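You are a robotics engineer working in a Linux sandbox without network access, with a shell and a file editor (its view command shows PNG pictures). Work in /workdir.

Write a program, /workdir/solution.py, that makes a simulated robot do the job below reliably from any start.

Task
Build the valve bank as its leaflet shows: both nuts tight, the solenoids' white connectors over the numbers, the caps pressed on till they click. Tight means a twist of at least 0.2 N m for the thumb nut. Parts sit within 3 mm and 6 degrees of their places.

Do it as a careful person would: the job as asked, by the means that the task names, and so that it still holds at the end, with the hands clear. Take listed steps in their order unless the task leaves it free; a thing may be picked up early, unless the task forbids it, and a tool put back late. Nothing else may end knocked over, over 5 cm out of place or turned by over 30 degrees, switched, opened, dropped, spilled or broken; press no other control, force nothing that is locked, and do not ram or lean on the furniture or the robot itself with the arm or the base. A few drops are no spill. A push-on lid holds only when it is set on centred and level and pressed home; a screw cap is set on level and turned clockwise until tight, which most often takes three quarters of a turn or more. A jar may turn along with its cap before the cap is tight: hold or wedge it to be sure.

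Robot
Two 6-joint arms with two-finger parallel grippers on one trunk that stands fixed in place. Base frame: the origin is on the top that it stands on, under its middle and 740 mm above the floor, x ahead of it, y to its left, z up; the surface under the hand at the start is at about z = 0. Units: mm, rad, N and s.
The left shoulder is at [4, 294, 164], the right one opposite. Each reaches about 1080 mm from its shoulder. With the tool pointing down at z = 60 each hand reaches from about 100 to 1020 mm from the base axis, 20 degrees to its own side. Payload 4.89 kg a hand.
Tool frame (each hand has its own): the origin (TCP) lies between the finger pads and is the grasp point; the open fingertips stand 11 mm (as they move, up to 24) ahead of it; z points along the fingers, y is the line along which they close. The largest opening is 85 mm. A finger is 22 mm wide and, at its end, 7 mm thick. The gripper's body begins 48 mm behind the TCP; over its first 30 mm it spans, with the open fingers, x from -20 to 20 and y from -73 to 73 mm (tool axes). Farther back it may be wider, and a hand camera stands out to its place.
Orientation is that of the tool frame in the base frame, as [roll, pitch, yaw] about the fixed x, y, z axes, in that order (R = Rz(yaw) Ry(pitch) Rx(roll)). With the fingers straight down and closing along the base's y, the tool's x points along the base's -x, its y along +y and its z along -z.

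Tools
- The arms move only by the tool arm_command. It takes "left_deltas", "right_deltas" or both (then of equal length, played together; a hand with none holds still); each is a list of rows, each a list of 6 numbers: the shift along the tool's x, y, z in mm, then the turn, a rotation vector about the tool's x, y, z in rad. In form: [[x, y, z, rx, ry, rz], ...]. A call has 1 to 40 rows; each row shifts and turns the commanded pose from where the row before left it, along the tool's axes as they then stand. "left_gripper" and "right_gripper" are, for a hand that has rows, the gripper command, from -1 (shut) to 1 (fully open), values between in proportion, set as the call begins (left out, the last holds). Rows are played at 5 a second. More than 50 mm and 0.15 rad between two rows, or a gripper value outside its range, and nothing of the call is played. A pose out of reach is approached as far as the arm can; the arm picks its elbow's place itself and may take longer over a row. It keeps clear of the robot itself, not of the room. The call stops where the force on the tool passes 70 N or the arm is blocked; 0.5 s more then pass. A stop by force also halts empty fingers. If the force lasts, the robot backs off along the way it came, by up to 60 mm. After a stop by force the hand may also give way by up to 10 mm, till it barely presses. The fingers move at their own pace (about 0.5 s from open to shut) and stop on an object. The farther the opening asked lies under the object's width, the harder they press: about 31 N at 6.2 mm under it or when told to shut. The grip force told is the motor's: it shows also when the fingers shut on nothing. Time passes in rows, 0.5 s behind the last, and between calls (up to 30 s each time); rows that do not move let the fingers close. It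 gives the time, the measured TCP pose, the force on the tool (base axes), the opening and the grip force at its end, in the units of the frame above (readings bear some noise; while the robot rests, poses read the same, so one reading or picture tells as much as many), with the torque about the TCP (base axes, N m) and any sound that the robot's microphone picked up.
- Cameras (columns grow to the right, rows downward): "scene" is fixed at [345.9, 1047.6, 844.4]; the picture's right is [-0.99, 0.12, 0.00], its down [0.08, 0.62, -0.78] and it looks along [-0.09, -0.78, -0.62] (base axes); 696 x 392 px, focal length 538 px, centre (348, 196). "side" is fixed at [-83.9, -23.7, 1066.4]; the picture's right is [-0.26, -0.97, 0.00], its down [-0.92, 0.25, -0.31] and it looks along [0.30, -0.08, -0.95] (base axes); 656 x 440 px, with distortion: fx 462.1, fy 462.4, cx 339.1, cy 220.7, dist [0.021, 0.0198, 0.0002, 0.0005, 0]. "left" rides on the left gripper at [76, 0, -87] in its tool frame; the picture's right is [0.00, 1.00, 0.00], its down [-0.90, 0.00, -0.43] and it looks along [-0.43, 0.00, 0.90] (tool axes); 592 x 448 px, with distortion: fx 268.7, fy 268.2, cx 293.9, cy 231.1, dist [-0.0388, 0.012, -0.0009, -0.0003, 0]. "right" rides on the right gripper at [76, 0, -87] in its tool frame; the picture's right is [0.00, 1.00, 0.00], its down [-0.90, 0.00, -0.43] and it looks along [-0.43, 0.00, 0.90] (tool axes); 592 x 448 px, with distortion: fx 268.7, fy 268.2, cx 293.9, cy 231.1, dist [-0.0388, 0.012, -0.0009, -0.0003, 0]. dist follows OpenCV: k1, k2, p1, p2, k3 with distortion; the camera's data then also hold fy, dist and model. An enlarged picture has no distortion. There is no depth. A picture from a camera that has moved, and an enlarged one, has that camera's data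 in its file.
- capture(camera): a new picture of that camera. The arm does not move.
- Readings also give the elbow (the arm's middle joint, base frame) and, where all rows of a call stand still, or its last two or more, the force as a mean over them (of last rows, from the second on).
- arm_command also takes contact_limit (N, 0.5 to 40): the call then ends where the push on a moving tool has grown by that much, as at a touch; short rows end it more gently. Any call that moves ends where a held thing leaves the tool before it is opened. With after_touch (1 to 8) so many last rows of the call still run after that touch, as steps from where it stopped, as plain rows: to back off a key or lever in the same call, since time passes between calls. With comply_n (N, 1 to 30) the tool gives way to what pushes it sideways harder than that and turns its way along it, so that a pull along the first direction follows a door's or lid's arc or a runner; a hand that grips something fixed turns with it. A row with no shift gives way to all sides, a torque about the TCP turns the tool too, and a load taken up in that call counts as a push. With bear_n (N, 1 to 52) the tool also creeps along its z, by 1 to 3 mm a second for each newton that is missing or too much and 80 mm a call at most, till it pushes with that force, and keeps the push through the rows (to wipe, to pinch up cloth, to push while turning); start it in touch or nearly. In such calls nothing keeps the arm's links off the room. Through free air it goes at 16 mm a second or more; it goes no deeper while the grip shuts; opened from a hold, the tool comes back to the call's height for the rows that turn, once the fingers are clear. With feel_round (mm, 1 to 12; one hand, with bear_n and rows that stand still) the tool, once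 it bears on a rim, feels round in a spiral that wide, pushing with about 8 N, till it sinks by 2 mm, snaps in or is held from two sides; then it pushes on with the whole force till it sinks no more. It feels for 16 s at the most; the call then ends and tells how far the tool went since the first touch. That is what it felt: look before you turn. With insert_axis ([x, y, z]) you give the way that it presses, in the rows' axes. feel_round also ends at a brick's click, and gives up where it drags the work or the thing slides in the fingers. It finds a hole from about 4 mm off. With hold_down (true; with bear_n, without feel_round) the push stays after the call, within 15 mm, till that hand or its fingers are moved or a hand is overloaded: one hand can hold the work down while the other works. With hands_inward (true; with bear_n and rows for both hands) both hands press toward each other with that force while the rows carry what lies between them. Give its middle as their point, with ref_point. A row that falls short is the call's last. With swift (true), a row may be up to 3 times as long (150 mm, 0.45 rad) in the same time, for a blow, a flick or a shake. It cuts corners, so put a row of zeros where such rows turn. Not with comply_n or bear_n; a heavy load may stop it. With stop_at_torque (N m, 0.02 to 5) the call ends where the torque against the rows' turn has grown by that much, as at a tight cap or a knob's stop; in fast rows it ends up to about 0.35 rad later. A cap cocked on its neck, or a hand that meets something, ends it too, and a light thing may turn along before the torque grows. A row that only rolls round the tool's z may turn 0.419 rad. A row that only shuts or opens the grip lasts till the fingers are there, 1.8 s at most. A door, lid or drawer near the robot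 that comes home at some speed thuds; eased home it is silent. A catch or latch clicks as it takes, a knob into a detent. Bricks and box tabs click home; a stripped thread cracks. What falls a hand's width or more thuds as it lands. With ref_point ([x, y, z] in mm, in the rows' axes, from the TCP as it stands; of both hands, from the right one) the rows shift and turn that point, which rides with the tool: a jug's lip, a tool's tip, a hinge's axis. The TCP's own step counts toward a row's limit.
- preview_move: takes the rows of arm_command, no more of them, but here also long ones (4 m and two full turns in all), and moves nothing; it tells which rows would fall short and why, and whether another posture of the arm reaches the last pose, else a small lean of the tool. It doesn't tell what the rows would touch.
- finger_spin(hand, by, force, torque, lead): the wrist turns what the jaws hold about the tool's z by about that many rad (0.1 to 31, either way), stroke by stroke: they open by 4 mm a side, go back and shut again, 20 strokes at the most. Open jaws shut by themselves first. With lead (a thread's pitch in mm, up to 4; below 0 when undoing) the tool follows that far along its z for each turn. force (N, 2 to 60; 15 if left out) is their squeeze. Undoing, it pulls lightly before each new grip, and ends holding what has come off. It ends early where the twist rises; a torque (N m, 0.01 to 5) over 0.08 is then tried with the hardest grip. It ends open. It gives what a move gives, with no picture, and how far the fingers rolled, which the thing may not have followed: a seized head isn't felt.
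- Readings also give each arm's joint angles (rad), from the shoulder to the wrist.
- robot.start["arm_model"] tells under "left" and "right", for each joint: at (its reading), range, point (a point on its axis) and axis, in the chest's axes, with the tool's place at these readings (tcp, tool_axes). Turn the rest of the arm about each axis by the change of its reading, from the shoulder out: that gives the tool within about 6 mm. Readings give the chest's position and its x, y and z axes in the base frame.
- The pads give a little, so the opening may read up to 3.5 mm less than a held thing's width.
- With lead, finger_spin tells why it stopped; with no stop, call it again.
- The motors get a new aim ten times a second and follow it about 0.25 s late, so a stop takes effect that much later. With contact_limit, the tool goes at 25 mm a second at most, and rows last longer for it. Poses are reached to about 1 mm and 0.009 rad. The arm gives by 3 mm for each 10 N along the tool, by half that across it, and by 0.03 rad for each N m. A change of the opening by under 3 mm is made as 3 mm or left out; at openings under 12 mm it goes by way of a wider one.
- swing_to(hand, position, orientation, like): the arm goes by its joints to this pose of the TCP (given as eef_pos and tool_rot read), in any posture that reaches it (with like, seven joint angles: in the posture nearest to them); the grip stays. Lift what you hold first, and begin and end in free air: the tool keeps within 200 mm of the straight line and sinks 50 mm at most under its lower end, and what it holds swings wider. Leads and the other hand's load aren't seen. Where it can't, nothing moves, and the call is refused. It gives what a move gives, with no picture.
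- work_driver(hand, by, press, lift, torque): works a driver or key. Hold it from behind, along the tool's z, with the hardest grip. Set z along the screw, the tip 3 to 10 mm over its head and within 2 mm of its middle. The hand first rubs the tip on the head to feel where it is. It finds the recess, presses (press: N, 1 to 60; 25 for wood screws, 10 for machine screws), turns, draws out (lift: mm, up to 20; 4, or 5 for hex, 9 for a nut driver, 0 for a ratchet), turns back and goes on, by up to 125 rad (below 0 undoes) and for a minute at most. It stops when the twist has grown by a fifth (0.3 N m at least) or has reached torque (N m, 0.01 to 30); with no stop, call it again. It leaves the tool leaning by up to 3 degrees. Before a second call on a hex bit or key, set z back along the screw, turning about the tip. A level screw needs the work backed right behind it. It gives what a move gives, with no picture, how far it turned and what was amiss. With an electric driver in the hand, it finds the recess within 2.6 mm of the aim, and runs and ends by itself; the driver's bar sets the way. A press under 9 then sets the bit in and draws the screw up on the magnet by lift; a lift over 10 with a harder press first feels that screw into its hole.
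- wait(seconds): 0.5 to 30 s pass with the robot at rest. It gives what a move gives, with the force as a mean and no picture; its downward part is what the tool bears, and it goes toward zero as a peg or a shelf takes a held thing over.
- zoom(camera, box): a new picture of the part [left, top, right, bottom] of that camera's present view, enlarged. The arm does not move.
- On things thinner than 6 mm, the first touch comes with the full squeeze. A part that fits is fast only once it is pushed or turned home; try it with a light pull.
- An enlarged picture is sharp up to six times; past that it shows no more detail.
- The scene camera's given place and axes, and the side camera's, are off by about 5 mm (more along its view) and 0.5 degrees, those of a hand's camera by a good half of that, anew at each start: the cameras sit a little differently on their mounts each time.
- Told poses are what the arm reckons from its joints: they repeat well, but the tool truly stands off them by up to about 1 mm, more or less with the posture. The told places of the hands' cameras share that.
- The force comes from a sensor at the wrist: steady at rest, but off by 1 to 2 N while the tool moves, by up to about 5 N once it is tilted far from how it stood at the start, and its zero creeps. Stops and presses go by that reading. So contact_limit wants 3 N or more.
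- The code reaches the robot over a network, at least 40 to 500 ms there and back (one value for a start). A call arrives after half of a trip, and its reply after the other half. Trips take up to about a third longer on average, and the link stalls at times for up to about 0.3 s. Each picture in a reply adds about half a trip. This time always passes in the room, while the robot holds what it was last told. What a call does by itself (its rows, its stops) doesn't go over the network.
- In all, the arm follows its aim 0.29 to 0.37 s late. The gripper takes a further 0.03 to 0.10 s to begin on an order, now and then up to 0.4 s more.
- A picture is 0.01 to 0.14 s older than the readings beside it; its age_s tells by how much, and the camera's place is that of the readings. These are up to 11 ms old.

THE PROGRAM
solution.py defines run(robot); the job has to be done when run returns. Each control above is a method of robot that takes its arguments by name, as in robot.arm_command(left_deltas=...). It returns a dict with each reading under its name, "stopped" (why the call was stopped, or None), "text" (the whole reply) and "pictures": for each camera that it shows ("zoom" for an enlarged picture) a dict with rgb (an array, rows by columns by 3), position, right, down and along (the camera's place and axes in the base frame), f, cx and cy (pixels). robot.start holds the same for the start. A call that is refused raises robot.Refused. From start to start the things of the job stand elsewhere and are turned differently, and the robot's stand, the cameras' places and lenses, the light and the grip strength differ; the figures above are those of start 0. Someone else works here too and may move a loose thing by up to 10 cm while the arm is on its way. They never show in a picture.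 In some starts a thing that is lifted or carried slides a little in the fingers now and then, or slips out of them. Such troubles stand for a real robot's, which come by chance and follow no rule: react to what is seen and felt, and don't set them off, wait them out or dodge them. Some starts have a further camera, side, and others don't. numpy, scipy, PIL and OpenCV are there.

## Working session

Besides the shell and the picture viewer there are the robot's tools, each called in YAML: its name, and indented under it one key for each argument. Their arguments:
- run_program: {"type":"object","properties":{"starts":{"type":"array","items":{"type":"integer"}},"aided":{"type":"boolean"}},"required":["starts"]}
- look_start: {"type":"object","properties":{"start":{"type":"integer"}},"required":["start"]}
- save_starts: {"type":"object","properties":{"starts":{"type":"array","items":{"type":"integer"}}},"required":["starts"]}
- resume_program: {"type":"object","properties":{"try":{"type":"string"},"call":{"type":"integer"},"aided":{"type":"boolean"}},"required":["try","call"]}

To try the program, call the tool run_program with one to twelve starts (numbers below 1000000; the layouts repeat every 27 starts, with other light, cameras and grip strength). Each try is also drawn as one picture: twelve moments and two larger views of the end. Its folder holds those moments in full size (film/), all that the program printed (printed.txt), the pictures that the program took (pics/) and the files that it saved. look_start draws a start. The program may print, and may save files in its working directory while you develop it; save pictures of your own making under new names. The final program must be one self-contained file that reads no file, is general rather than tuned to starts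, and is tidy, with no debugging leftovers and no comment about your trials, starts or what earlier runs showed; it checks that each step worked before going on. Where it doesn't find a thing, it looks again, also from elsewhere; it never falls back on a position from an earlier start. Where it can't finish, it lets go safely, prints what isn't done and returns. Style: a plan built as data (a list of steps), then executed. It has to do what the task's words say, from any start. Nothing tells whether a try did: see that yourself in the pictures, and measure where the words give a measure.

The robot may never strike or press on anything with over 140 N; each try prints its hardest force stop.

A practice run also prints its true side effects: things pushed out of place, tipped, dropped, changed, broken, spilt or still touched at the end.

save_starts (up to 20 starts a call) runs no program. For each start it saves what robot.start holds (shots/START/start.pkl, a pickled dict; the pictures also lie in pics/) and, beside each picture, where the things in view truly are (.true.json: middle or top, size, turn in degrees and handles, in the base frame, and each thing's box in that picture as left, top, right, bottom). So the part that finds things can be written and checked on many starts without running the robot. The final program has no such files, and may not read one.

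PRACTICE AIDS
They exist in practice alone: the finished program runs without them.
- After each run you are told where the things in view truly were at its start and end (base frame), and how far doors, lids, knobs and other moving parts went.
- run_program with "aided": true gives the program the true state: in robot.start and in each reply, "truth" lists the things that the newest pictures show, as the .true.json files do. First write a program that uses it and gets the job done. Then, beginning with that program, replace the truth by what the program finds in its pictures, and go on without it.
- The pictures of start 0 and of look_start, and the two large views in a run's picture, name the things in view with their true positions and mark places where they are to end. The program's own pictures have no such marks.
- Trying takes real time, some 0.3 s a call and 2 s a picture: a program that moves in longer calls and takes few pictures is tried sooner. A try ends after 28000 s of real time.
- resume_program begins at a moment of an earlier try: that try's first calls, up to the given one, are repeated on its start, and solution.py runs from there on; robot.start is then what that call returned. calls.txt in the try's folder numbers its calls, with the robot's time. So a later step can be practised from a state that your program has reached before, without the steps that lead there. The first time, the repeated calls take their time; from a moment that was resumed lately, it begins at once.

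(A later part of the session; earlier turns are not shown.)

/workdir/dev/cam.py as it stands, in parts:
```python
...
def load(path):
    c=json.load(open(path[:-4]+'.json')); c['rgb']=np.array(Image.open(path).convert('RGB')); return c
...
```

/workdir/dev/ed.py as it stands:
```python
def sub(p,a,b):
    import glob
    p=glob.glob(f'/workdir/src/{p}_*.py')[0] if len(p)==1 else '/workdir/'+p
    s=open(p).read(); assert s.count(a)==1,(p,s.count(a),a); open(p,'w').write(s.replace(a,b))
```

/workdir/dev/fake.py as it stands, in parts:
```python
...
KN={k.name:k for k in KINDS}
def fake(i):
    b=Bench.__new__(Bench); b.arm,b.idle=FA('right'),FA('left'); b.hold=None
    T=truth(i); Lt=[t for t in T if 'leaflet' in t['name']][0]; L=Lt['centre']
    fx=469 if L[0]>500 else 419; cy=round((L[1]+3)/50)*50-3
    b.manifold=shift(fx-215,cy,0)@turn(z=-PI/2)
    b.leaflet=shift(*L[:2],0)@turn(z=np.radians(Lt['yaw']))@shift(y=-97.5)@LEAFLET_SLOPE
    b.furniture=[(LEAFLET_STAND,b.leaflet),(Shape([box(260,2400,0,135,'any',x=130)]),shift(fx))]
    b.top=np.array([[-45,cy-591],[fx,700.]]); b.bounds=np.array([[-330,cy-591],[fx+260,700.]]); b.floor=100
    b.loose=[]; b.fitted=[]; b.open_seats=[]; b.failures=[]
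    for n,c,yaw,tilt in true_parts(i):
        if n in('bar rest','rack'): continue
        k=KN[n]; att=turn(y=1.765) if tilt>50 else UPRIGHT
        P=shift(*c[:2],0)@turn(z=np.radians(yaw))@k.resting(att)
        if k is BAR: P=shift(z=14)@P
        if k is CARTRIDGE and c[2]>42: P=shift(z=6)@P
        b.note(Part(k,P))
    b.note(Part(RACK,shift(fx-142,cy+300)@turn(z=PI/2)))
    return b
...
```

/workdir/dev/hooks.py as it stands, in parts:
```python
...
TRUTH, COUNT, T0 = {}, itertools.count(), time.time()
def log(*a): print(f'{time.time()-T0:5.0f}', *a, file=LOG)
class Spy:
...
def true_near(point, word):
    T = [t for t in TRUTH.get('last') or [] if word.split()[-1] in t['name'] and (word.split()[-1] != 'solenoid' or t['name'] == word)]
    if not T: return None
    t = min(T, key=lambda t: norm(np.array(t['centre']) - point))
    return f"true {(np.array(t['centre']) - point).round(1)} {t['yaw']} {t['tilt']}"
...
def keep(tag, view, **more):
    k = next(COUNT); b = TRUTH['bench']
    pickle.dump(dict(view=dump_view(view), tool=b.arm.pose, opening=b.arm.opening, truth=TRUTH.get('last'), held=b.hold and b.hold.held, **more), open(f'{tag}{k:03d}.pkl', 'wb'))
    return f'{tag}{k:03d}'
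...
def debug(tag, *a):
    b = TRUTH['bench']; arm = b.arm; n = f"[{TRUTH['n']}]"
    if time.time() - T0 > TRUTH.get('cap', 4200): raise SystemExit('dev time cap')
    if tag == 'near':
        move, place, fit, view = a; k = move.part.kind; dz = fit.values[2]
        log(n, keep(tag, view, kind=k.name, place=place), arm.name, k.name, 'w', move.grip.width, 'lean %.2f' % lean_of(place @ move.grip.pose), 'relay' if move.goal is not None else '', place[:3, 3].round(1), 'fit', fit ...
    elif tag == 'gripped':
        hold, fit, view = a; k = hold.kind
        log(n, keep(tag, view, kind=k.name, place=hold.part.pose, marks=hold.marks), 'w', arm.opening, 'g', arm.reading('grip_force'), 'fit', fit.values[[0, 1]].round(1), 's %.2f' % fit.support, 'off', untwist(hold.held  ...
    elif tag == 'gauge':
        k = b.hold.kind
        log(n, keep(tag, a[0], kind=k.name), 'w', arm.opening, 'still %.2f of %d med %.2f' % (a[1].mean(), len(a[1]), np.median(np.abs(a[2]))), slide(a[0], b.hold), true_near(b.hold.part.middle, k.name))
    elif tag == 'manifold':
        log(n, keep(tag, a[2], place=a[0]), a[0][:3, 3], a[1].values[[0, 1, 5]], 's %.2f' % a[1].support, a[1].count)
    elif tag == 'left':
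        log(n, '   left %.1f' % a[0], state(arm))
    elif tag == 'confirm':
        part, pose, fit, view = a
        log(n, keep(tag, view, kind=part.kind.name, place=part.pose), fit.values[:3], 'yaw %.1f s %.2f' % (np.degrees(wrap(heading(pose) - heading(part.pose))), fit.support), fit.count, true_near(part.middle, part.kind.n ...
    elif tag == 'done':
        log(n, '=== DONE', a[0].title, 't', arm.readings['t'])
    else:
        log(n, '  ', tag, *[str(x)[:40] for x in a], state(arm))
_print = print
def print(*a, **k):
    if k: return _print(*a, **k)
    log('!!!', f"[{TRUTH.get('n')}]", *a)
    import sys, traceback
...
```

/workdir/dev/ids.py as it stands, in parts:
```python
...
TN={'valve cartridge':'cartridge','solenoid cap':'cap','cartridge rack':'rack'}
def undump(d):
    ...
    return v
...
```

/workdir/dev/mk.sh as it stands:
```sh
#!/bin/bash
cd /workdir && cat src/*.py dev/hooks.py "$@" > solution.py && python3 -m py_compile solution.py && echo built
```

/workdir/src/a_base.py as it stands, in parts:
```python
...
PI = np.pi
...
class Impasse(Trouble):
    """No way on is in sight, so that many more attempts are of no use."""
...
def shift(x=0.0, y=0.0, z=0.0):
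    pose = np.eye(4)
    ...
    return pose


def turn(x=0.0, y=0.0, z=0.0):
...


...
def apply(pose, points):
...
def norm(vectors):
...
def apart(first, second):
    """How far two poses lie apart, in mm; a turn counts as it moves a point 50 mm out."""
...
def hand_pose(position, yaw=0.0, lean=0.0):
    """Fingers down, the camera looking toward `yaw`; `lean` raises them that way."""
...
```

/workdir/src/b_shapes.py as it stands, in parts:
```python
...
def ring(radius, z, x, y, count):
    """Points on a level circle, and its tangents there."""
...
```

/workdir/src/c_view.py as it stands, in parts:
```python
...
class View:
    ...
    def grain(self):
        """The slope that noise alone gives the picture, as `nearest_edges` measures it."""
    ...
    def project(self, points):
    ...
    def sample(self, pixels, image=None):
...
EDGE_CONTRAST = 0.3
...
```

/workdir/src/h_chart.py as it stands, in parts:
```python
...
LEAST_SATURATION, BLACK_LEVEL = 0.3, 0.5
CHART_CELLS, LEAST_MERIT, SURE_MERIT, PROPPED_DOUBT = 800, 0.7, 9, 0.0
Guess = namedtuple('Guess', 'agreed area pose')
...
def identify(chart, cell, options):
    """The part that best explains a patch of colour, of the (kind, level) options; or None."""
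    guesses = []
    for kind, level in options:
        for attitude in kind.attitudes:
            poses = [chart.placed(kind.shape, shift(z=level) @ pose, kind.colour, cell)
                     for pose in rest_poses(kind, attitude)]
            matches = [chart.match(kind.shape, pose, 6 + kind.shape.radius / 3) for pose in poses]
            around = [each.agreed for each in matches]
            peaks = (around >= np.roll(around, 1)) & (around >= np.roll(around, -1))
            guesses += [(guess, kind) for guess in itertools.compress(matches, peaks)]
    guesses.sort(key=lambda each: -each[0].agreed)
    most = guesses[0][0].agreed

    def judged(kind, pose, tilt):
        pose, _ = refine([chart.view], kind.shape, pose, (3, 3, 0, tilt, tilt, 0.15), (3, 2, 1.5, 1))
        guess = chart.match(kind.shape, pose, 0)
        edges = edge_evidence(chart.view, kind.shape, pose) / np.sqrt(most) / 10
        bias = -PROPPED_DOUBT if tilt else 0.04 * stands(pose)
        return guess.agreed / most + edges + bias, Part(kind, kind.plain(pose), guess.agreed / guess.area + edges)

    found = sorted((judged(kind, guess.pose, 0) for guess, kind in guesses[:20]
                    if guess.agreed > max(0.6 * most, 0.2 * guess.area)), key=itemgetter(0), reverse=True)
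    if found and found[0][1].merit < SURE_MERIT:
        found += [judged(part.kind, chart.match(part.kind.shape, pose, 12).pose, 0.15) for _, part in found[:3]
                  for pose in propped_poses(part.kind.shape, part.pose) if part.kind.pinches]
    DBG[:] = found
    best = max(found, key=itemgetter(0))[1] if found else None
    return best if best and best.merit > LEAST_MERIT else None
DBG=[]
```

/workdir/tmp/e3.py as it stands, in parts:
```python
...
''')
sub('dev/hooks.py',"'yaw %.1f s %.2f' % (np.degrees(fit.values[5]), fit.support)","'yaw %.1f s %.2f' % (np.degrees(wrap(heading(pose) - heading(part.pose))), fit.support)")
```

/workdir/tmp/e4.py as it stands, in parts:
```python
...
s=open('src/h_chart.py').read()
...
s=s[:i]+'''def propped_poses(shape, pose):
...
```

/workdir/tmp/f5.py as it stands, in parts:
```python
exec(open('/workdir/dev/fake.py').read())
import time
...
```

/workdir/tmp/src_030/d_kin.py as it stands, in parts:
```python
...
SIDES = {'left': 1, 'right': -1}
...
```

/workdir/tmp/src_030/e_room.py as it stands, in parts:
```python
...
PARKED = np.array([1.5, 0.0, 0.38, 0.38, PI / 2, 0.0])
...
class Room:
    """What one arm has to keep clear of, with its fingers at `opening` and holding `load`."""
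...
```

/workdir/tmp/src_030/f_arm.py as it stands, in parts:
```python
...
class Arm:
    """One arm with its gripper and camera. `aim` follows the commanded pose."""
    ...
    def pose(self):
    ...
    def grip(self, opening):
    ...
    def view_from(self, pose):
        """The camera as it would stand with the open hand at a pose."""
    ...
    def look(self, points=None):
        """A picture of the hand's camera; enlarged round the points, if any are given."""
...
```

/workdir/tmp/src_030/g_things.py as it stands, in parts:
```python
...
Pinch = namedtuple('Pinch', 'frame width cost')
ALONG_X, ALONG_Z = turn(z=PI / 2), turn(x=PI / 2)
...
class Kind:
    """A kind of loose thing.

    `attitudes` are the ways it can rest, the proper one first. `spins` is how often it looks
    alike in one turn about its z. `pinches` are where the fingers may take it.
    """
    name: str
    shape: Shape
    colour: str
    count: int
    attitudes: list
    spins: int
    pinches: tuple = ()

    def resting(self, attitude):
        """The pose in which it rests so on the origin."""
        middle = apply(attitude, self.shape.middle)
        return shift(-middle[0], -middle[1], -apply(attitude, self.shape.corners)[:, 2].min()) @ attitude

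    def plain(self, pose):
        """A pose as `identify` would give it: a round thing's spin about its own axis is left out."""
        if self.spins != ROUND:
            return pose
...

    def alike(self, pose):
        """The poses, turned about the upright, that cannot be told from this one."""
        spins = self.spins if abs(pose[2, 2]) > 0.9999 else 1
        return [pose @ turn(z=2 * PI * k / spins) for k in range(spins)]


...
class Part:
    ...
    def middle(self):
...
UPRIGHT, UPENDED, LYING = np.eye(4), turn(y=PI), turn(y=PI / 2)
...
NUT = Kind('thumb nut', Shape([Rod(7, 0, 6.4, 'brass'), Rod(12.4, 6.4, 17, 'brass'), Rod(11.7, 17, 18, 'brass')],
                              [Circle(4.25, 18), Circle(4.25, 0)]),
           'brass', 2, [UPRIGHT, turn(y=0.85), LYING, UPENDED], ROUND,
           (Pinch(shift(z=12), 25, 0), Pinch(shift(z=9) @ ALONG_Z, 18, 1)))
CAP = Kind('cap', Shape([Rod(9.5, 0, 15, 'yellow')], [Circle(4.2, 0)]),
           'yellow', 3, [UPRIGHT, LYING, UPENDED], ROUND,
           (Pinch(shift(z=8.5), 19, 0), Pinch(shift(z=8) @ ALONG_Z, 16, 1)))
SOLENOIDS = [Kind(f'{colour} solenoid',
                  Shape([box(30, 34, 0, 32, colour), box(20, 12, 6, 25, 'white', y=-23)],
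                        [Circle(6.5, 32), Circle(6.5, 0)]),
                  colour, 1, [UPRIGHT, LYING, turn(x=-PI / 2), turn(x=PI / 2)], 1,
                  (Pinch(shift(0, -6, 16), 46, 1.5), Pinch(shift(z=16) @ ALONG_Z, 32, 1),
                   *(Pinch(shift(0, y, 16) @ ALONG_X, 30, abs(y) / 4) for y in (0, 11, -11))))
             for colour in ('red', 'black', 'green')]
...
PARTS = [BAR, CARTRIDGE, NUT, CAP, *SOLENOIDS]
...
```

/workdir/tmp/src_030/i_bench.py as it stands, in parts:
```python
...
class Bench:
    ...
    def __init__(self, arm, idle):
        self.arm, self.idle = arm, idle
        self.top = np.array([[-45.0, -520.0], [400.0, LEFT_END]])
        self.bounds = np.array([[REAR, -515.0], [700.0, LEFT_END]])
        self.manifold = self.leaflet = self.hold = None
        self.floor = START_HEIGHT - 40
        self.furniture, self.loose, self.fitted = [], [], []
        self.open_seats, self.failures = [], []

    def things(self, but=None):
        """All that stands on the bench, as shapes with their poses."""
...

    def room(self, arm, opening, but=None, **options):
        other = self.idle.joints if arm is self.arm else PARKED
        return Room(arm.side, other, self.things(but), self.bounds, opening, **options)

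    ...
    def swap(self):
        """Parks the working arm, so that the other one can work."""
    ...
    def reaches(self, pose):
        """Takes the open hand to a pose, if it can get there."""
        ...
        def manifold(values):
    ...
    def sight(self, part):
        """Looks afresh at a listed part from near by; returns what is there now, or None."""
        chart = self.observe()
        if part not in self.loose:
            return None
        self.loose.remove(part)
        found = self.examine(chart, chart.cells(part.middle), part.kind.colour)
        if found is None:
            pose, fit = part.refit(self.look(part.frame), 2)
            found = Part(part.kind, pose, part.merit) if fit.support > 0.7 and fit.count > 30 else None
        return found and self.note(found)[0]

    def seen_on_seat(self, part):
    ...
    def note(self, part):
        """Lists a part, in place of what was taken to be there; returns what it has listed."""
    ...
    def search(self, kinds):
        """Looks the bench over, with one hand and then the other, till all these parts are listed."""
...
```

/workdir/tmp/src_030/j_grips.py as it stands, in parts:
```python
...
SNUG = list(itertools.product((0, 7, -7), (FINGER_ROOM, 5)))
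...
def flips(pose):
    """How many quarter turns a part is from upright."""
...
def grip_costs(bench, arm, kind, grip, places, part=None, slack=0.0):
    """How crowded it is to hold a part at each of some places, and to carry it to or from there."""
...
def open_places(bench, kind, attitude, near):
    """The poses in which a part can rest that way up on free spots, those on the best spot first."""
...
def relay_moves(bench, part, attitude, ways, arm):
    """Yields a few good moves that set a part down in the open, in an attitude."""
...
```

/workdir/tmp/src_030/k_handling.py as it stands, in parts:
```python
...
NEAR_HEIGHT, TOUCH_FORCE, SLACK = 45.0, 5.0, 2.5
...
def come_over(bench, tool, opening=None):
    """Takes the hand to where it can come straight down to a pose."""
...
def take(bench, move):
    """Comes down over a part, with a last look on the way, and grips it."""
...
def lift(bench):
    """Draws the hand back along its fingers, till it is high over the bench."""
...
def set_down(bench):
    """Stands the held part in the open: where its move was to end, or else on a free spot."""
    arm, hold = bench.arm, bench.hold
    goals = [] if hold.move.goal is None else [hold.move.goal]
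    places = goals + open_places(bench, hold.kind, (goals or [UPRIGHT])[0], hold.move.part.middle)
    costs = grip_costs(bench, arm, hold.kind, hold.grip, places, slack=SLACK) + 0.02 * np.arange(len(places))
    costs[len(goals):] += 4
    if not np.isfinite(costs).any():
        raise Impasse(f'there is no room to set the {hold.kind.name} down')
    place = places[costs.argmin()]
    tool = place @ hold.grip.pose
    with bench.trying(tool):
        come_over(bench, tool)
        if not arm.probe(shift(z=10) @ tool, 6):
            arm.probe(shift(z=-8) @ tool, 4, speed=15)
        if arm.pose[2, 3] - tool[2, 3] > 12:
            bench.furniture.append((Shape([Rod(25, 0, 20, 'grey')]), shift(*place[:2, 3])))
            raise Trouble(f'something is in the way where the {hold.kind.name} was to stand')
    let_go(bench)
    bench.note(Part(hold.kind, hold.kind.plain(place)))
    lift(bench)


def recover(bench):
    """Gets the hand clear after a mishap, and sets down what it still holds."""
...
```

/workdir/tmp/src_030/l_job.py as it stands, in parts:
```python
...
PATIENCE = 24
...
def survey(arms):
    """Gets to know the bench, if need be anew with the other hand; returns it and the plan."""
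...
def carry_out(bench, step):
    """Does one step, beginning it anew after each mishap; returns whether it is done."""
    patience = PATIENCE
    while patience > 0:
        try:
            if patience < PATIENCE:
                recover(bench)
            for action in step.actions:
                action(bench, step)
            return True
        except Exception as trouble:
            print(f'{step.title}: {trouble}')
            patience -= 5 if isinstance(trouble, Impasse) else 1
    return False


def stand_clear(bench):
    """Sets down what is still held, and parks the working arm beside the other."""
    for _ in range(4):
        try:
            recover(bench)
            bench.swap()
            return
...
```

```bash
cd /workdir; grep -n -E "clamp bar" runs/030_start10/log.txt | cut -c1-200; grep -B12 "DONE clamp bar" runs/030_start10/log.txt | cut -c1-160
```

```text
3:  110 id 0 blue [240. 277.] -> ('clamp bar', array([240.9, 272.5,  18. ]), 0, 85, 1.44)
52:  377 id 34 blue [241. 275.] -> ('clamp bar', array([240.9, 270.1,  18. ]), 0, 84, 1.37)
53:  384 [176] near035 right clamp bar w 36 lean 0.00  [240.9 269.8  14. ] fit [ 0.  -0.4] s 0.92 dz 0.0 true [ 0.1  1.2 -0. ] -96.0 0
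56:  406 !!! [183] clamp bar over the stems: the right arm was stopped: stopped in row 7 (right hand): the held thing left the tool; the commanded pose is now the measured one
57:  417 id 37 blue [152.  75.] -> ('clamp bar', array([150.3,  75.9,   4. ]), 0, 91, 1.5)
58:  427 id 38 blue [150.  77.] -> ('clamp bar', array([149.8,  74.1,   4. ]), 0, 91, 1.36)
59:  434 [195] near039 right clamp bar w 36 lean 0.00  [149.9  74.2   0. ] fit [0.1 0.1] s 0.98 dz 0.0 true [ 0.1  0.8 -0. ] -89.0 180
62:  447 !!! [200] clamp bar over the stems: the right arm was stopped: stopped in row 5 (right hand): the held thing left the tool; the commanded pose is now the measured one
63:  459 id 41 blue [150.  76.] -> ('clamp bar', array([151.5,  76.2,   4. ]), 0, 91, 1.38)
64:  466 id 42 blue [150.  77.] -> ('clamp bar', array([150. ,  75.2,   4. ]), 0, 91, 1.37)
65:  473 [213] near043 right clamp bar w 36 lean 0.00  [149.7  75.2  -0. ] fit [-0.3 -0. ] s 1.00 dz 0.0 true [0.3 0.8 0. ] -89.0 180
73:  534 [237] === DONE clamp bar over the stems t 395.1
  447   [200] stopped in row 5 (right hand): the held thing left the tool 
  447 !!! [200] clamp bar over the stems: the right arm was stopped: stopped in row 5 (right hand): the held thing left the tool; the commanded pose is now the 
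  459 id 41 blue [150.  76.] -> ('clamp bar', array([151.5,  76.2,   4. ]), 0, 91, 1.38)
  466 id 42 blue [150.  77.] -> ('clamp bar', array([150. ,  75.2,   4. ]), 0, 91, 1.37)
  473 [213] near043 right clamp bar w 36 lean 0.00  [149.7  75.2  -0. ] fit [-0.3 -0. ] s 1.00 dz 0.0 true [0.3 0.8 0. ] -89.0 180
  487 [220] gripped044 w 36.0 g 40.7 fit [-0.8  0.1] s 0.90 off [-0.2  0.9  0.6] slide [ 0.2 -0.3] -0.0 s 0.94 true [ 0.4  0.7 -0. ] -89.0 180
  501 [225] gauge045 w 36.0 still 0.94 of 62 med 0.06 slide [ 0.4 -0.6] 0.1 s 0.93 true [ 0.7  0.7 -0.6] -90.0 180
  503 [226] manifold046 [253.56  -3.73  -0.  ] [-0.15  0.16 -0.  ] s 1.00 81
  512 [231]    left 58.7 tcp [254.5  22.6 133.7] F [0.4, 0.2, -1.2] Tz 0.0 w 36.0 g 40.4 q5 -0.70
  518   [232] stopped in row 13 (right hand): TOUCH 
  526 [234]    left -0.1 tcp [254.6  22.5  75.2] F [-0.4, -1.0, 3.9] Tz 0.02 w 36.0 g 40.5 q5 -0.70
  534 [237] confirm047 [0.59 0.05 0.48] yaw 0.2 s 0.93 214 true [0.4 1.7 0.3] -90.0 180
  534 [237] === DONE clamp bar over the stems t 395.1
```

```bash
cd /workdir; cat > tmp/b1.py <<'E'
exec(open('/workdir/dev/ids.py').read())
ims=[]
for f in ['030_start10/near035','030_start10/near039','030_start10/gripped044','030_start10/id034','030_start10/id038','030_start10/id042']:
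    d=pickle.load(open('/workdir/runs/'+f+'.pkl','rb')); v=undump(d['view'])
    t=[t for t in d['truth'] if t['name']=='clamp bar'][0]
    P=shift(*t['centre'])@turn(z=np.radians(t['yaw']))@shift(z=4)
    X,Y=np.meshgrid(np.arange(-120,120,1/6),np.arange(-22,22,1/6))
    ims.append(v.sample(v.project(apply(P,np.dstack([X,Y,0*X]))),v.rgb))
im=np.vstack(ims).astype(float); im=np.clip(im*1.8,0,255).astype(np.uint8)
cv2.imwrite('/workdir/tmp/b.png',im[...,::-1])
E
python3 tmp/b1.py
```

```text
(no output)
```

View /workdir/tmp/b.png

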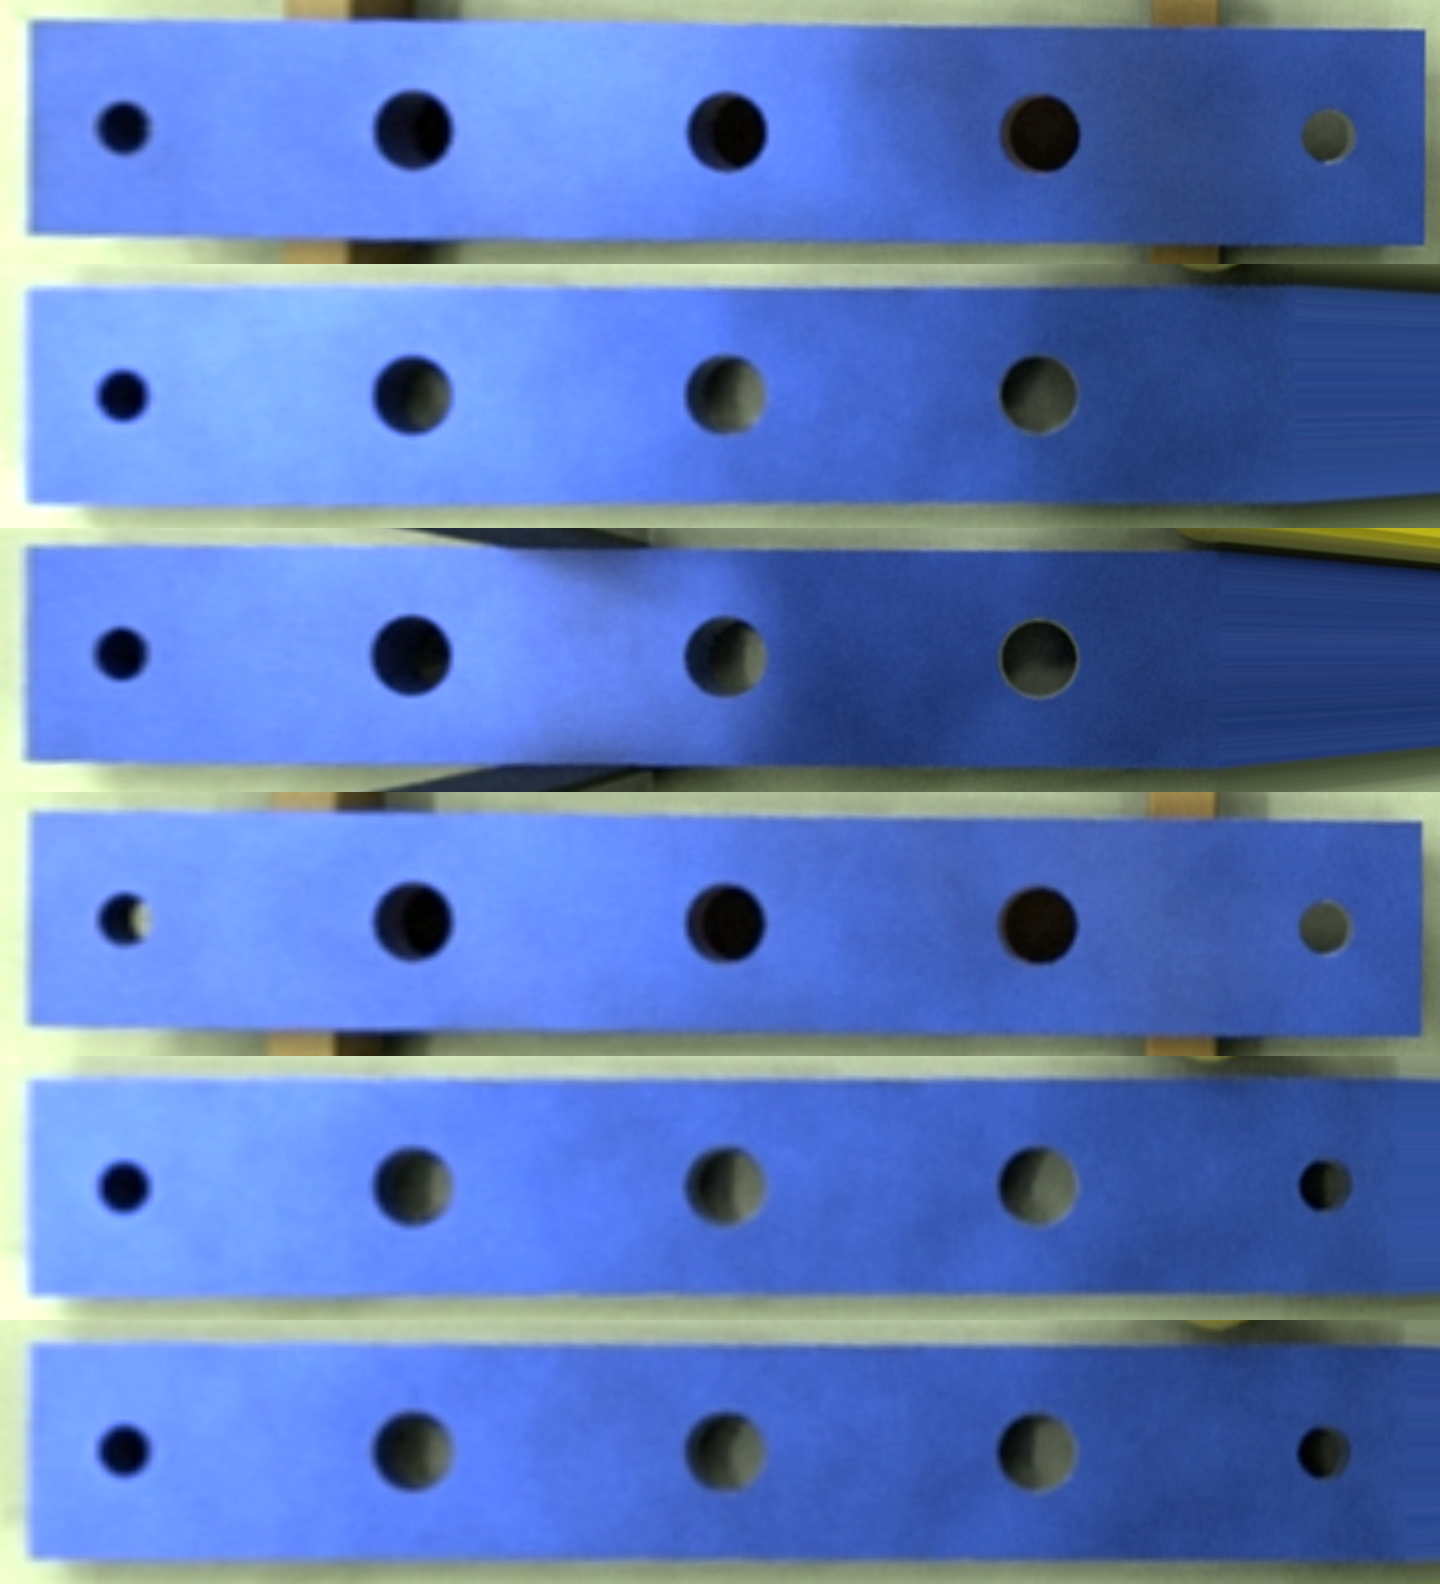

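```bash
cd /workdir; cat > tmp/e1.py <<'E'
import sys; sys.path.insert(0,'dev')
from ed import sub
sub('h','0.7, 9, 0.0','0.7, 1.2, 0.22')
sub('h','    DBG[:] = found\n','')
sub('h','DBG=[]','''

def circle_contrast(view, pose, radius):
    """How clearly a picture shows a circular edge about a pose's origin, against its grain."""
    outward = ring(1, 0, 0, 0, 60)[0]
    centres = np.array(list(itertools.product(*[np.linspace(-1.5, 1.5, 13)] * 2, [0])))[:, None]
    inner, outer = (np.sqrt(view.sample(view.project(apply(pose, centres + each * outward))) + 8)
                    for each in (radius - 0.5, radius + 0.5))
    return np.median(norm(inner - outer), axis=1).max() / view.grain
''')
sub('g','''`pinches` are where the fingers may take it.
    """''','''`pinches` are where the fingers may take it. A kind with a
    `mouth` looks alike when turned over, but for a circle of that radius on its underside.
    """''')
sub('g','''    pinches: tuple = ()
''','''    pinches: tuple = ()
    mouth: float = None
''')
sub('g','''    def alike(self, pose):''','''    def turned_over(self, pose):
        return self.plain(pose @ shift(z=2 * self.shape.middle[2]) @ turn(y=PI))

    def alike(self, pose):''')
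sub('g','''Pinch(shift(z=8) @ ALONG_Z, 16, 1)))''','''Pinch(shift(z=8) @ ALONG_Z, 16, 1)), mouth=4.2)''')
sub('g','''for y in (0, 11, -11))))''','''for y in (0, 11, -11))), mouth=7.7)''')
sub('i','''        return found and self.note(found)[0]
''','''        if found and found.kind.mouth:
            found.pose = self.which_way_up(found, part.pose)
        return found and self.note(found)[0]

    def which_way_up(self, part, expected):
        """The pose of a part that has a mouth, by a close look at the end that faces the camera."""
        toward = self.arm.view_from(self.arm.pose).eye - part.middle
        poses = sorted((part.pose, part.kind.turned_over(part.pose)), key=lambda pose: pose[:3, 2] @ toward)
        if poses[1][:3, 2] @ toward < 0.5 * norm(toward):
            return max(poses, key=lambda pose: pose[:3, 2] @ expected[:3, 2])
        view = self.look(apply(poses[0], ring(12, 0, 0, 0, 8)[0]))
        debug('mouth', part, poses, toward, view)
        return poses[0] if circle_contrast(view, poses[0], part.kind.mouth) > 2.5 else poses[1]
''')
sub('i','''        self.open_seats, self.failures = [], []
''','''        self.open_seats, self.failures = [], []
        self.leeway = 0.0
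''')
sub('i','''    def room(self, arm, opening, but=None, **options):
        other = self.idle.joints if arm is self.arm else PARKED
        return Room(arm.side, other, self.things(but), self.bounds, opening, **options)''',
'''    def room(self, arm, opening, but=None, slack=0.0, **options):
        other = self.idle.joints if arm is self.arm else PARKED
        return Room(arm.side, other, self.things(but), self.bounds, opening, slack=self.leeway + slack, **options)''')
sub('k','''    places = goals + open_places(bench, hold.kind, (goals or [UPRIGHT])[0], hold.move.part.middle)
    costs = grip_costs(bench, arm, hold.kind, hold.grip, places, slack=SLACK) + 0.02 * np.arange(len(places))
    costs[len(goals):] += 4
    if not np.isfinite(costs).any():
        raise Impasse(f'there is no room to set the {hold.kind.name} down')
    place = places[costs.argmin()]
''','''    spare = open_places(bench, hold.kind, (goals or [UPRIGHT])[0], hold.move.part.middle)
    costs = np.r_[grip_costs(bench, arm, hold.kind, hold.grip, goals, slack=SLACK),
                  grip_costs(bench, arm, hold.kind, hold.grip, spare) + 4 + 0.02 * np.arange(len(spare))]
    if not np.isfinite(costs).any():
        raise Impasse(f'there is no room to set the {hold.kind.name} down')
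    place = (goals + spare)[costs.argmin()]
''')
sub('l','''    """Does one step, beginning it anew after each mishap; returns whether it is done."""
    patience = PATIENCE
    while patience > 0:
        try:
            if patience < PATIENCE:
                recover(bench)
            for action in step.actions:
                action(bench, step)
            return True
        except Exception as trouble:
            print(f'{step.title}: {trouble}')
            patience -= 5 if isinstance(trouble, Impasse) else 1
    return False
''','''    """Does one step, beginning it anew after each mishap; returns whether it is done.

    After an impasse it looks the whole bench over again, and makes do with less room.
    """
    patience, is_stuck, bench.leeway = PATIENCE, False, 0.0
    while patience > 0:
        try:
            if patience < PATIENCE:
                recover(bench)
            if is_stuck:
                bench.loose, bench.leeway = [], SLACK
                bench.search(PARTS)
            for action in step.actions:
                action(bench, step)
            return True
        except Exception as trouble:
            print(f'{step.title}: {trouble}')
            is_stuck = isinstance(trouble, Impasse)
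            patience -= 5 if is_stuck else 1
    return False
''')
sub('l','''                bench.loose, bench.leeway = [], SLACK
                bench.search(PARTS)''','''                bench.loose = []
                bench.search(PARTS)''')
sub('l','''            patience -= 5 if is_stuck else 1
''','''            patience -= 5 if is_stuck else 1
            bench.leeway = SLACK if is_stuck else bench.leeway
''')
sub('dev/hooks.py','''    elif tag == 'left':''','''    elif tag == 'mouth':
        part, poses, toward, view = a; k = part.kind
        log(n, keep(tag, view, kind=k.name, place=poses[0]), k.name, 'facing %.2f' % (poses[1][:3, 2] @ toward / norm(toward)), 'contrast %.1f' % circle_contrast(view, poses[0], k.mouth), true_near(part.middle, k.name))
    elif tag == 'left':''')
sub('dev/fake.py','b.failures=[]','b.failures=[]; b.leeway=0')
E
python3 tmp/e1.py
cat > tmp/m1.py <<'E'
exec(open('/workdir/dev/ids.py').read())
for f in sorted(glob.glob('runs/030_*/near*.pkl')):
    d=pickle.load(open(f,'rb')); k=KN[d['kind']]
    if not k.mouth: continue
    v=undump(d['view']); P=d['place']; toward=v.eye-apply(P,k.shape.middle)
    poses=sorted((P,k.turned_over(P)),key=lambda p:p[:3,2]@toward)
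    t=min([t for t in d['truth'] if TN.get(t['name'],t['name'])==k.name],key=lambda t:norm(np.array(t['centre'])-P[:3,3]))
    print(f[9:],k.name,'facing %.2f'%(poses[1][:3,2]@toward/norm(toward)),'c %.1f'%circle_contrast(v,poses[0],k.mouth),'tilt',t['tilt'])
E
OMP_NUM_THREADS=1 python3 tmp/m1.py | sort -k2,2 | awk '{print $2, $(NF-4), $(NF-2), $NF}' | tr '\n' ';'
```

```text
black 0.90 4.2 0;black 0.89 5.3 0;black 0.90 4.4 0;black 0.91 9.6 0;black 0.88 7.9 0;black 0.99 6.1 0;black 0.90 6.3 0;black 0.91 6.9 0;black 0.56 13.9 0;black 0.90 26.6 0;black 0.90 33.2 0;black 0.89 4.4 0;black 0.87 4.6 0;cap 0.89 2.0 0;cap 0.89 2.1 0;cap 0.54 2.3 0;cap 0.89 2.3 0;cap 0.89 2.0 0;cap 0.90 1.9 0;cap 0.90 2.1 0;cap 0.71 2.5 0;cap 0.90 2.1 0;cap 0.90 2.3 0;cap 0.89 1.9 0;cap 0.90 2.0 0;cap 0.80 2.2 0;cap 0.89 2.2 0;cap 0.89 2.0 0;cap 0.90 1.9 0;cap 0.89 2.4 0;cap 0.70 2.1 0;cap 0.89 2.0 0;cap 0.89 2.0 0;cap 0.89 2.0 0;cap 0.88 2.2 0;cap 0.89 2.2 0;cap 0.89 2.1 0;cap 0.90 1.8 0;cap 0.89 1.9 0;cap 0.90 2.1 0;cap 0.81 2.5 0;cap 0.90 1.9 0;cap 0.89 2.0 0;cap 0.89 2.3 0;cap 0.90 1.9 0;cap 0.59 2.0 90;cap 0.91 2.3 90;cap 0.91 1.7 0;cap 0.89 1.8 0;cap 0.89 1.7 0;cap 0.56 3.7 0;cap 0.89 1.8 0;green 0.88 3.7 0;green 0.89 28.1 180;green 1.00 5.5 0;green 0.91 1.7 90;green 0.92 5.8 90;green 0.90 9.3 0;green 0.89 6.2 0;green 0.89 6.1 0;green 0.88 5.8 0;green 0.87 5.6 0;green 0.90 13.2 0;green 0.87 13.4 0;green 0.89 5.9 0;green 0.89 4.1 0;red 0.91 4.3 0;red 0.92 5.9 0;red 0.88 14.8 0;red 0.89 5.9 0;red 0.90 10.4 0;red 0.89 12.5 0;red 0.89 21.0 0;red 0.99 5.7 0;red 0.67 9.6 0;red 0.89 6.1 0;red 0.91 7.3 0;
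```

```bash
cd /workdir; cat > tmp/m2.py <<'E'
exec(open('/workdir/dev/ids.py').read())
ims=[]
for f in sorted(sum((glob.glob('runs/'+g) for g in sys.argv[2:]),[])):
    d=pickle.load(open(f,'rb')); k=KN[d['kind']]
    if not k.mouth or sys.argv[1] not in k.name: continue
    v=undump(d['view']); P=d['place']; toward=v.eye-apply(P,k.shape.middle)
    poses=sorted((P,k.turned_over(P)),key=lambda p:p[:3,2]@toward)
    X,Y=np.meshgrid(np.arange(-12,12,1/7),np.arange(-12,12,1/7))
    im=v.sample(v.project(apply(poses[0],np.dstack([X,Y,0*X]))),v.rgb).astype(float)
    im=np.clip(im*170/np.percentile(im.max(2),80),0,255).astype(np.uint8)
    t=min([t for t in d['truth'] or [] if TN.get(t['name'],t['name'])==k.name],key=lambda t:norm(np.array(t['centre'])-P[:3,3]),default={'tilt':'?'})
    cv2.putText(im,'%.1f t%s'%(circle_contrast(v,poses[0],k.mouth),t['tilt']),(2,12),0,.45,(255,255,255),1)
    ims.append(im)
n=8
while len(ims)%n: ims.append(ims[0]*0)
cv2.imwrite('/workdir/tmp/b.png',np.vstack([np.hstack(ims[i:i+n]) for i in range(0,len(ims),n)])[...,::-1])
E
python3 tmp/m2.py sol '030_*/near*.pkl'
```

```text
(no output)
```

View /workdir/tmp/b.png

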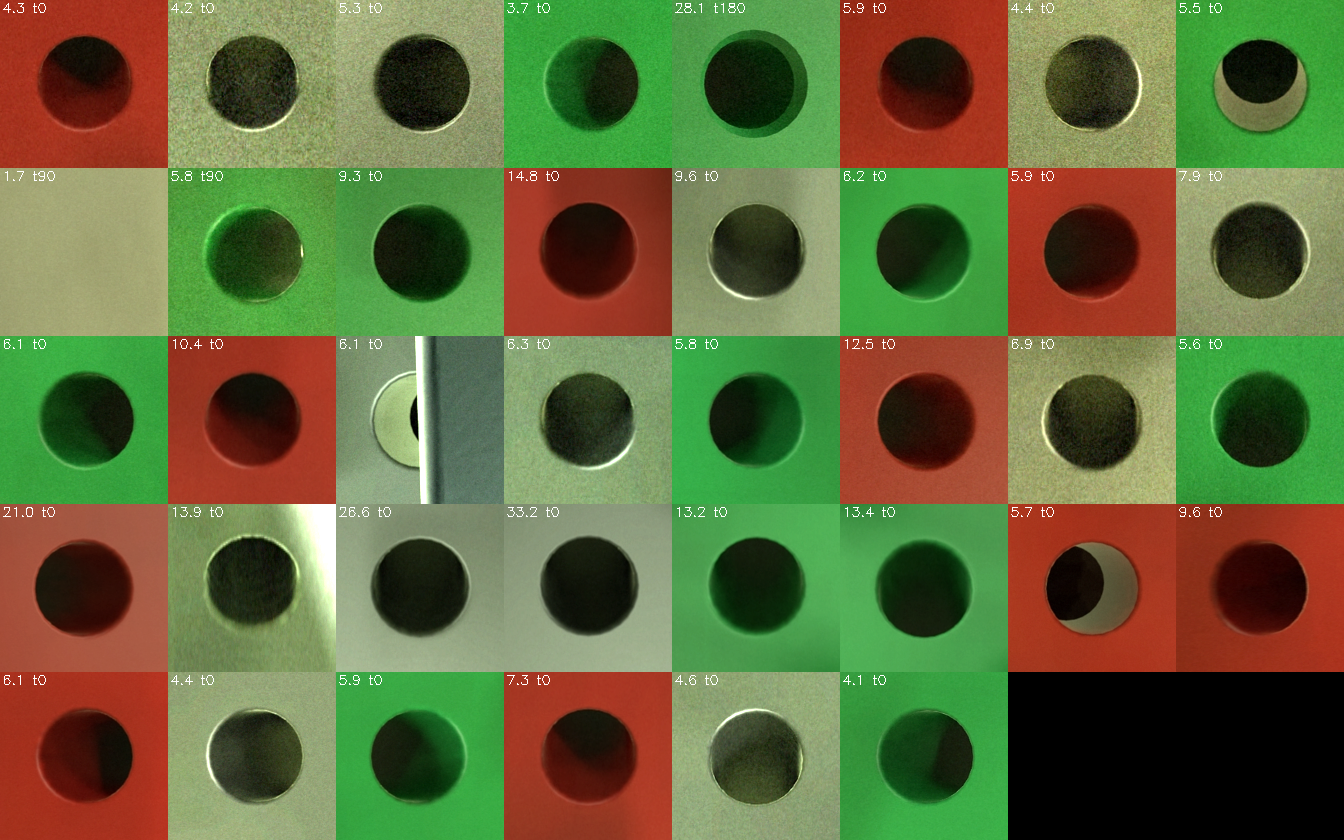

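```bash
cd /workdir; cat > tmp/e2.py <<'E'
import sys; sys.path.insert(0,'dev')
from ed import sub
sub('h','''    """How clearly a picture shows a circular edge about a pose's origin, against its grain."""
    outward = ring(1, 0, 0, 0, 60)[0]
''','''    """How clearly a picture shows a circle about a pose's origin, at both ends of its diameters."""
    outward = ring(1, 0, 0, 0, 160)[0]
''')
sub('h','''(radius - 0.5, radius + 0.5))
    return np.median(norm(inner - outer), axis=1).max() / view.grain
''','''(radius - 0.3, radius + 0.5))
    sectors = norm((inner - outer).reshape(len(centres), 2, -1, 8, 3).mean(3))
    return np.percentile(sectors.min(1), 65, axis=1).max()
''')
sub('tmp/m1.py',"'c %.1f'%circle_contrast(v,poses[0],k.mouth)","'c %.2f/%.2f'%(circle_contrast(v,poses[0],k.mouth),v.grain)")
sub('tmp/m2.py',"%.1f t","%.2f t")
sub('dev/hooks.py',"'contrast %.1f'","'contrast %.2f'")
sub('i',"part.kind.mouth) > 2.5","part.kind.mouth) > EDGE_CONTRAST")
E
python3 tmp/e2.py; OMP_NUM_THREADS=1 python3 tmp/m1.py | sort -k2,2 | awk '{print $2, $(NF-2), $NF}' | tr '\n' ';'
```

```text
black 0.17/0.12 0;black 0.15/0.13 0;black 0.16/0.11 0;black 0.10/0.05 0;black 0.13/0.07 0;black 0.15/0.07 0;black 0.09/0.06 0;black 0.15/0.09 0;black 0.56/0.05 0;black 0.35/0.04 0;black 0.11/0.04 0;black 0.08/0.05 0;black 0.09/0.06 0;cap 0.11/0.10 0;cap 0.16/0.10 0;cap 0.14/0.11 0;cap 0.13/0.11 0;cap 0.12/0.10 0;cap 0.09/0.08 0;cap 0.11/0.08 0;cap 0.13/0.09 0;cap 0.10/0.08 0;cap 0.04/0.03 0;cap 0.04/0.04 0;cap 0.05/0.04 0;cap 0.06/0.04 0;cap 0.05/0.04 0;cap 0.07/0.06 0;cap 0.07/0.06 0;cap 0.09/0.06 0;cap 0.07/0.06 0;cap 0.08/0.06 0;cap 0.05/0.05 0;cap 0.05/0.05 0;cap 0.06/0.05 0;cap 0.13/0.09 0;cap 0.13/0.09 0;cap 0.09/0.08 0;cap 0.05/0.04 0;cap 0.11/0.08 0;cap 0.17/0.08 0;cap 0.10/0.09 0;cap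 0.05/0.04 0;cap 0.06/0.04 0;cap 0.09/0.07 0;cap 0.10/0.07 90;cap 0.09/0.06 90;cap 0.07/0.06 0;cap 0.07/0.05 0;cap 0.06/0.05 0;cap 0.11/0.05 0;cap 0.05/0.05 0;green 0.14/0.13 0;green 1.98/0.13 180;green 0.13/0.10 0;green 0.06/0.07 90;green 0.18/0.11 90;green 0.22/0.10 0;green 0.07/0.05 0;green 0.08/0.08 0;green 0.08/0.06 0;green 0.16/0.11 0;green 0.27/0.04 0;green 0.28/0.04 0;green 0.08/0.05 0;green 0.07/0.06 0;red 0.16/0.11 0;red 0.14/0.09 0;red 0.32/0.05 0;red 0.12/0.07 0;red 0.11/0.05 0;red 0.34/0.09 0;red 0.11/0.04 0;red 0.07/0.05 0;red 0.12/0.05 0;red 0.09/0.05 0;red 0.10/0.05 0;
```

```bash
cd /workdir; cat > tmp/r_flip.py <<'E'

def relay_to(bench, part, attitudes):
    moves = [m for att in attitudes for arm in (bench.arm, bench.idle) for m in relay_moves(bench, part, att, SNUG, arm) if np.isfinite(m.cost)]
    move = min(moves, key=lambda m: m.cost + 3 * (m.arm is not bench.arm))
    if move.arm is not bench.arm: bench.swap()
    come_over(bench, move.place @ move.grip.pose, move.grip.opening)
    seen = bench.sight(part)
    place = min(part.kind.alike(seen.pose), key=partial(apart, move.place))
    assert apart(place, move.place) < 15, ('other pose', seen.pose, move.place)
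    take(bench, move._replace(part=seen, place=place)); lift(bench); set_down(bench)
    return bench.loose[-1]
def flip_run(robot):
    bench, plan = survey([Arm(robot, name) for name in SIDES])
    other = SOLENOIDS[0 if bench.manifold[0, 3] > 230 else 2]
    for kind in (SOLENOIDS[1], CAP, NUT, other):
        try:
            parts = sorted([p for p in bench.loose if p.kind is kind], key=lambda p: norm(p.middle[:2] - [300, -100]))
            for p in parts[1:]: bench.loose.remove(p); bench.fitted.append(p)
            part = relay_to(bench, parts[0], [a for a in kind.attitudes if flips(a) == 1 and abs(a[2, 2]) < .1])
            log('=== lying', kind.name)
            part = relay_to(bench, part, [UPENDED])
            log('=== upended', kind.name)
            bench.loose.remove(part)
            for k in range(3):
                if bench.reaches(hand_pose((*part.middle[:2], 135), k * 2.1 - 2.1)):
                    bench.loose.append(part); part = bench.sight(part); bench.loose.remove(part)
            step = [s for s in plan if s.kind is kind][0]
            ok = carry_out(bench, step._replace(actions=(fetch, lambda b, s: set_down(b))))
            log('=== DONE righted', kind.name, ok)
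        except Exception as e:
            print('flip failed', e); recover(bench)
    stand_clear(bench)
def run(robot):
    try: flip_run(Spy(robot))
    except SystemExit: _print('dev time cap')
TRUTH['cap'] = 2400
E
dev/mk.sh tmp/r_flip.py
```

```text
built
```

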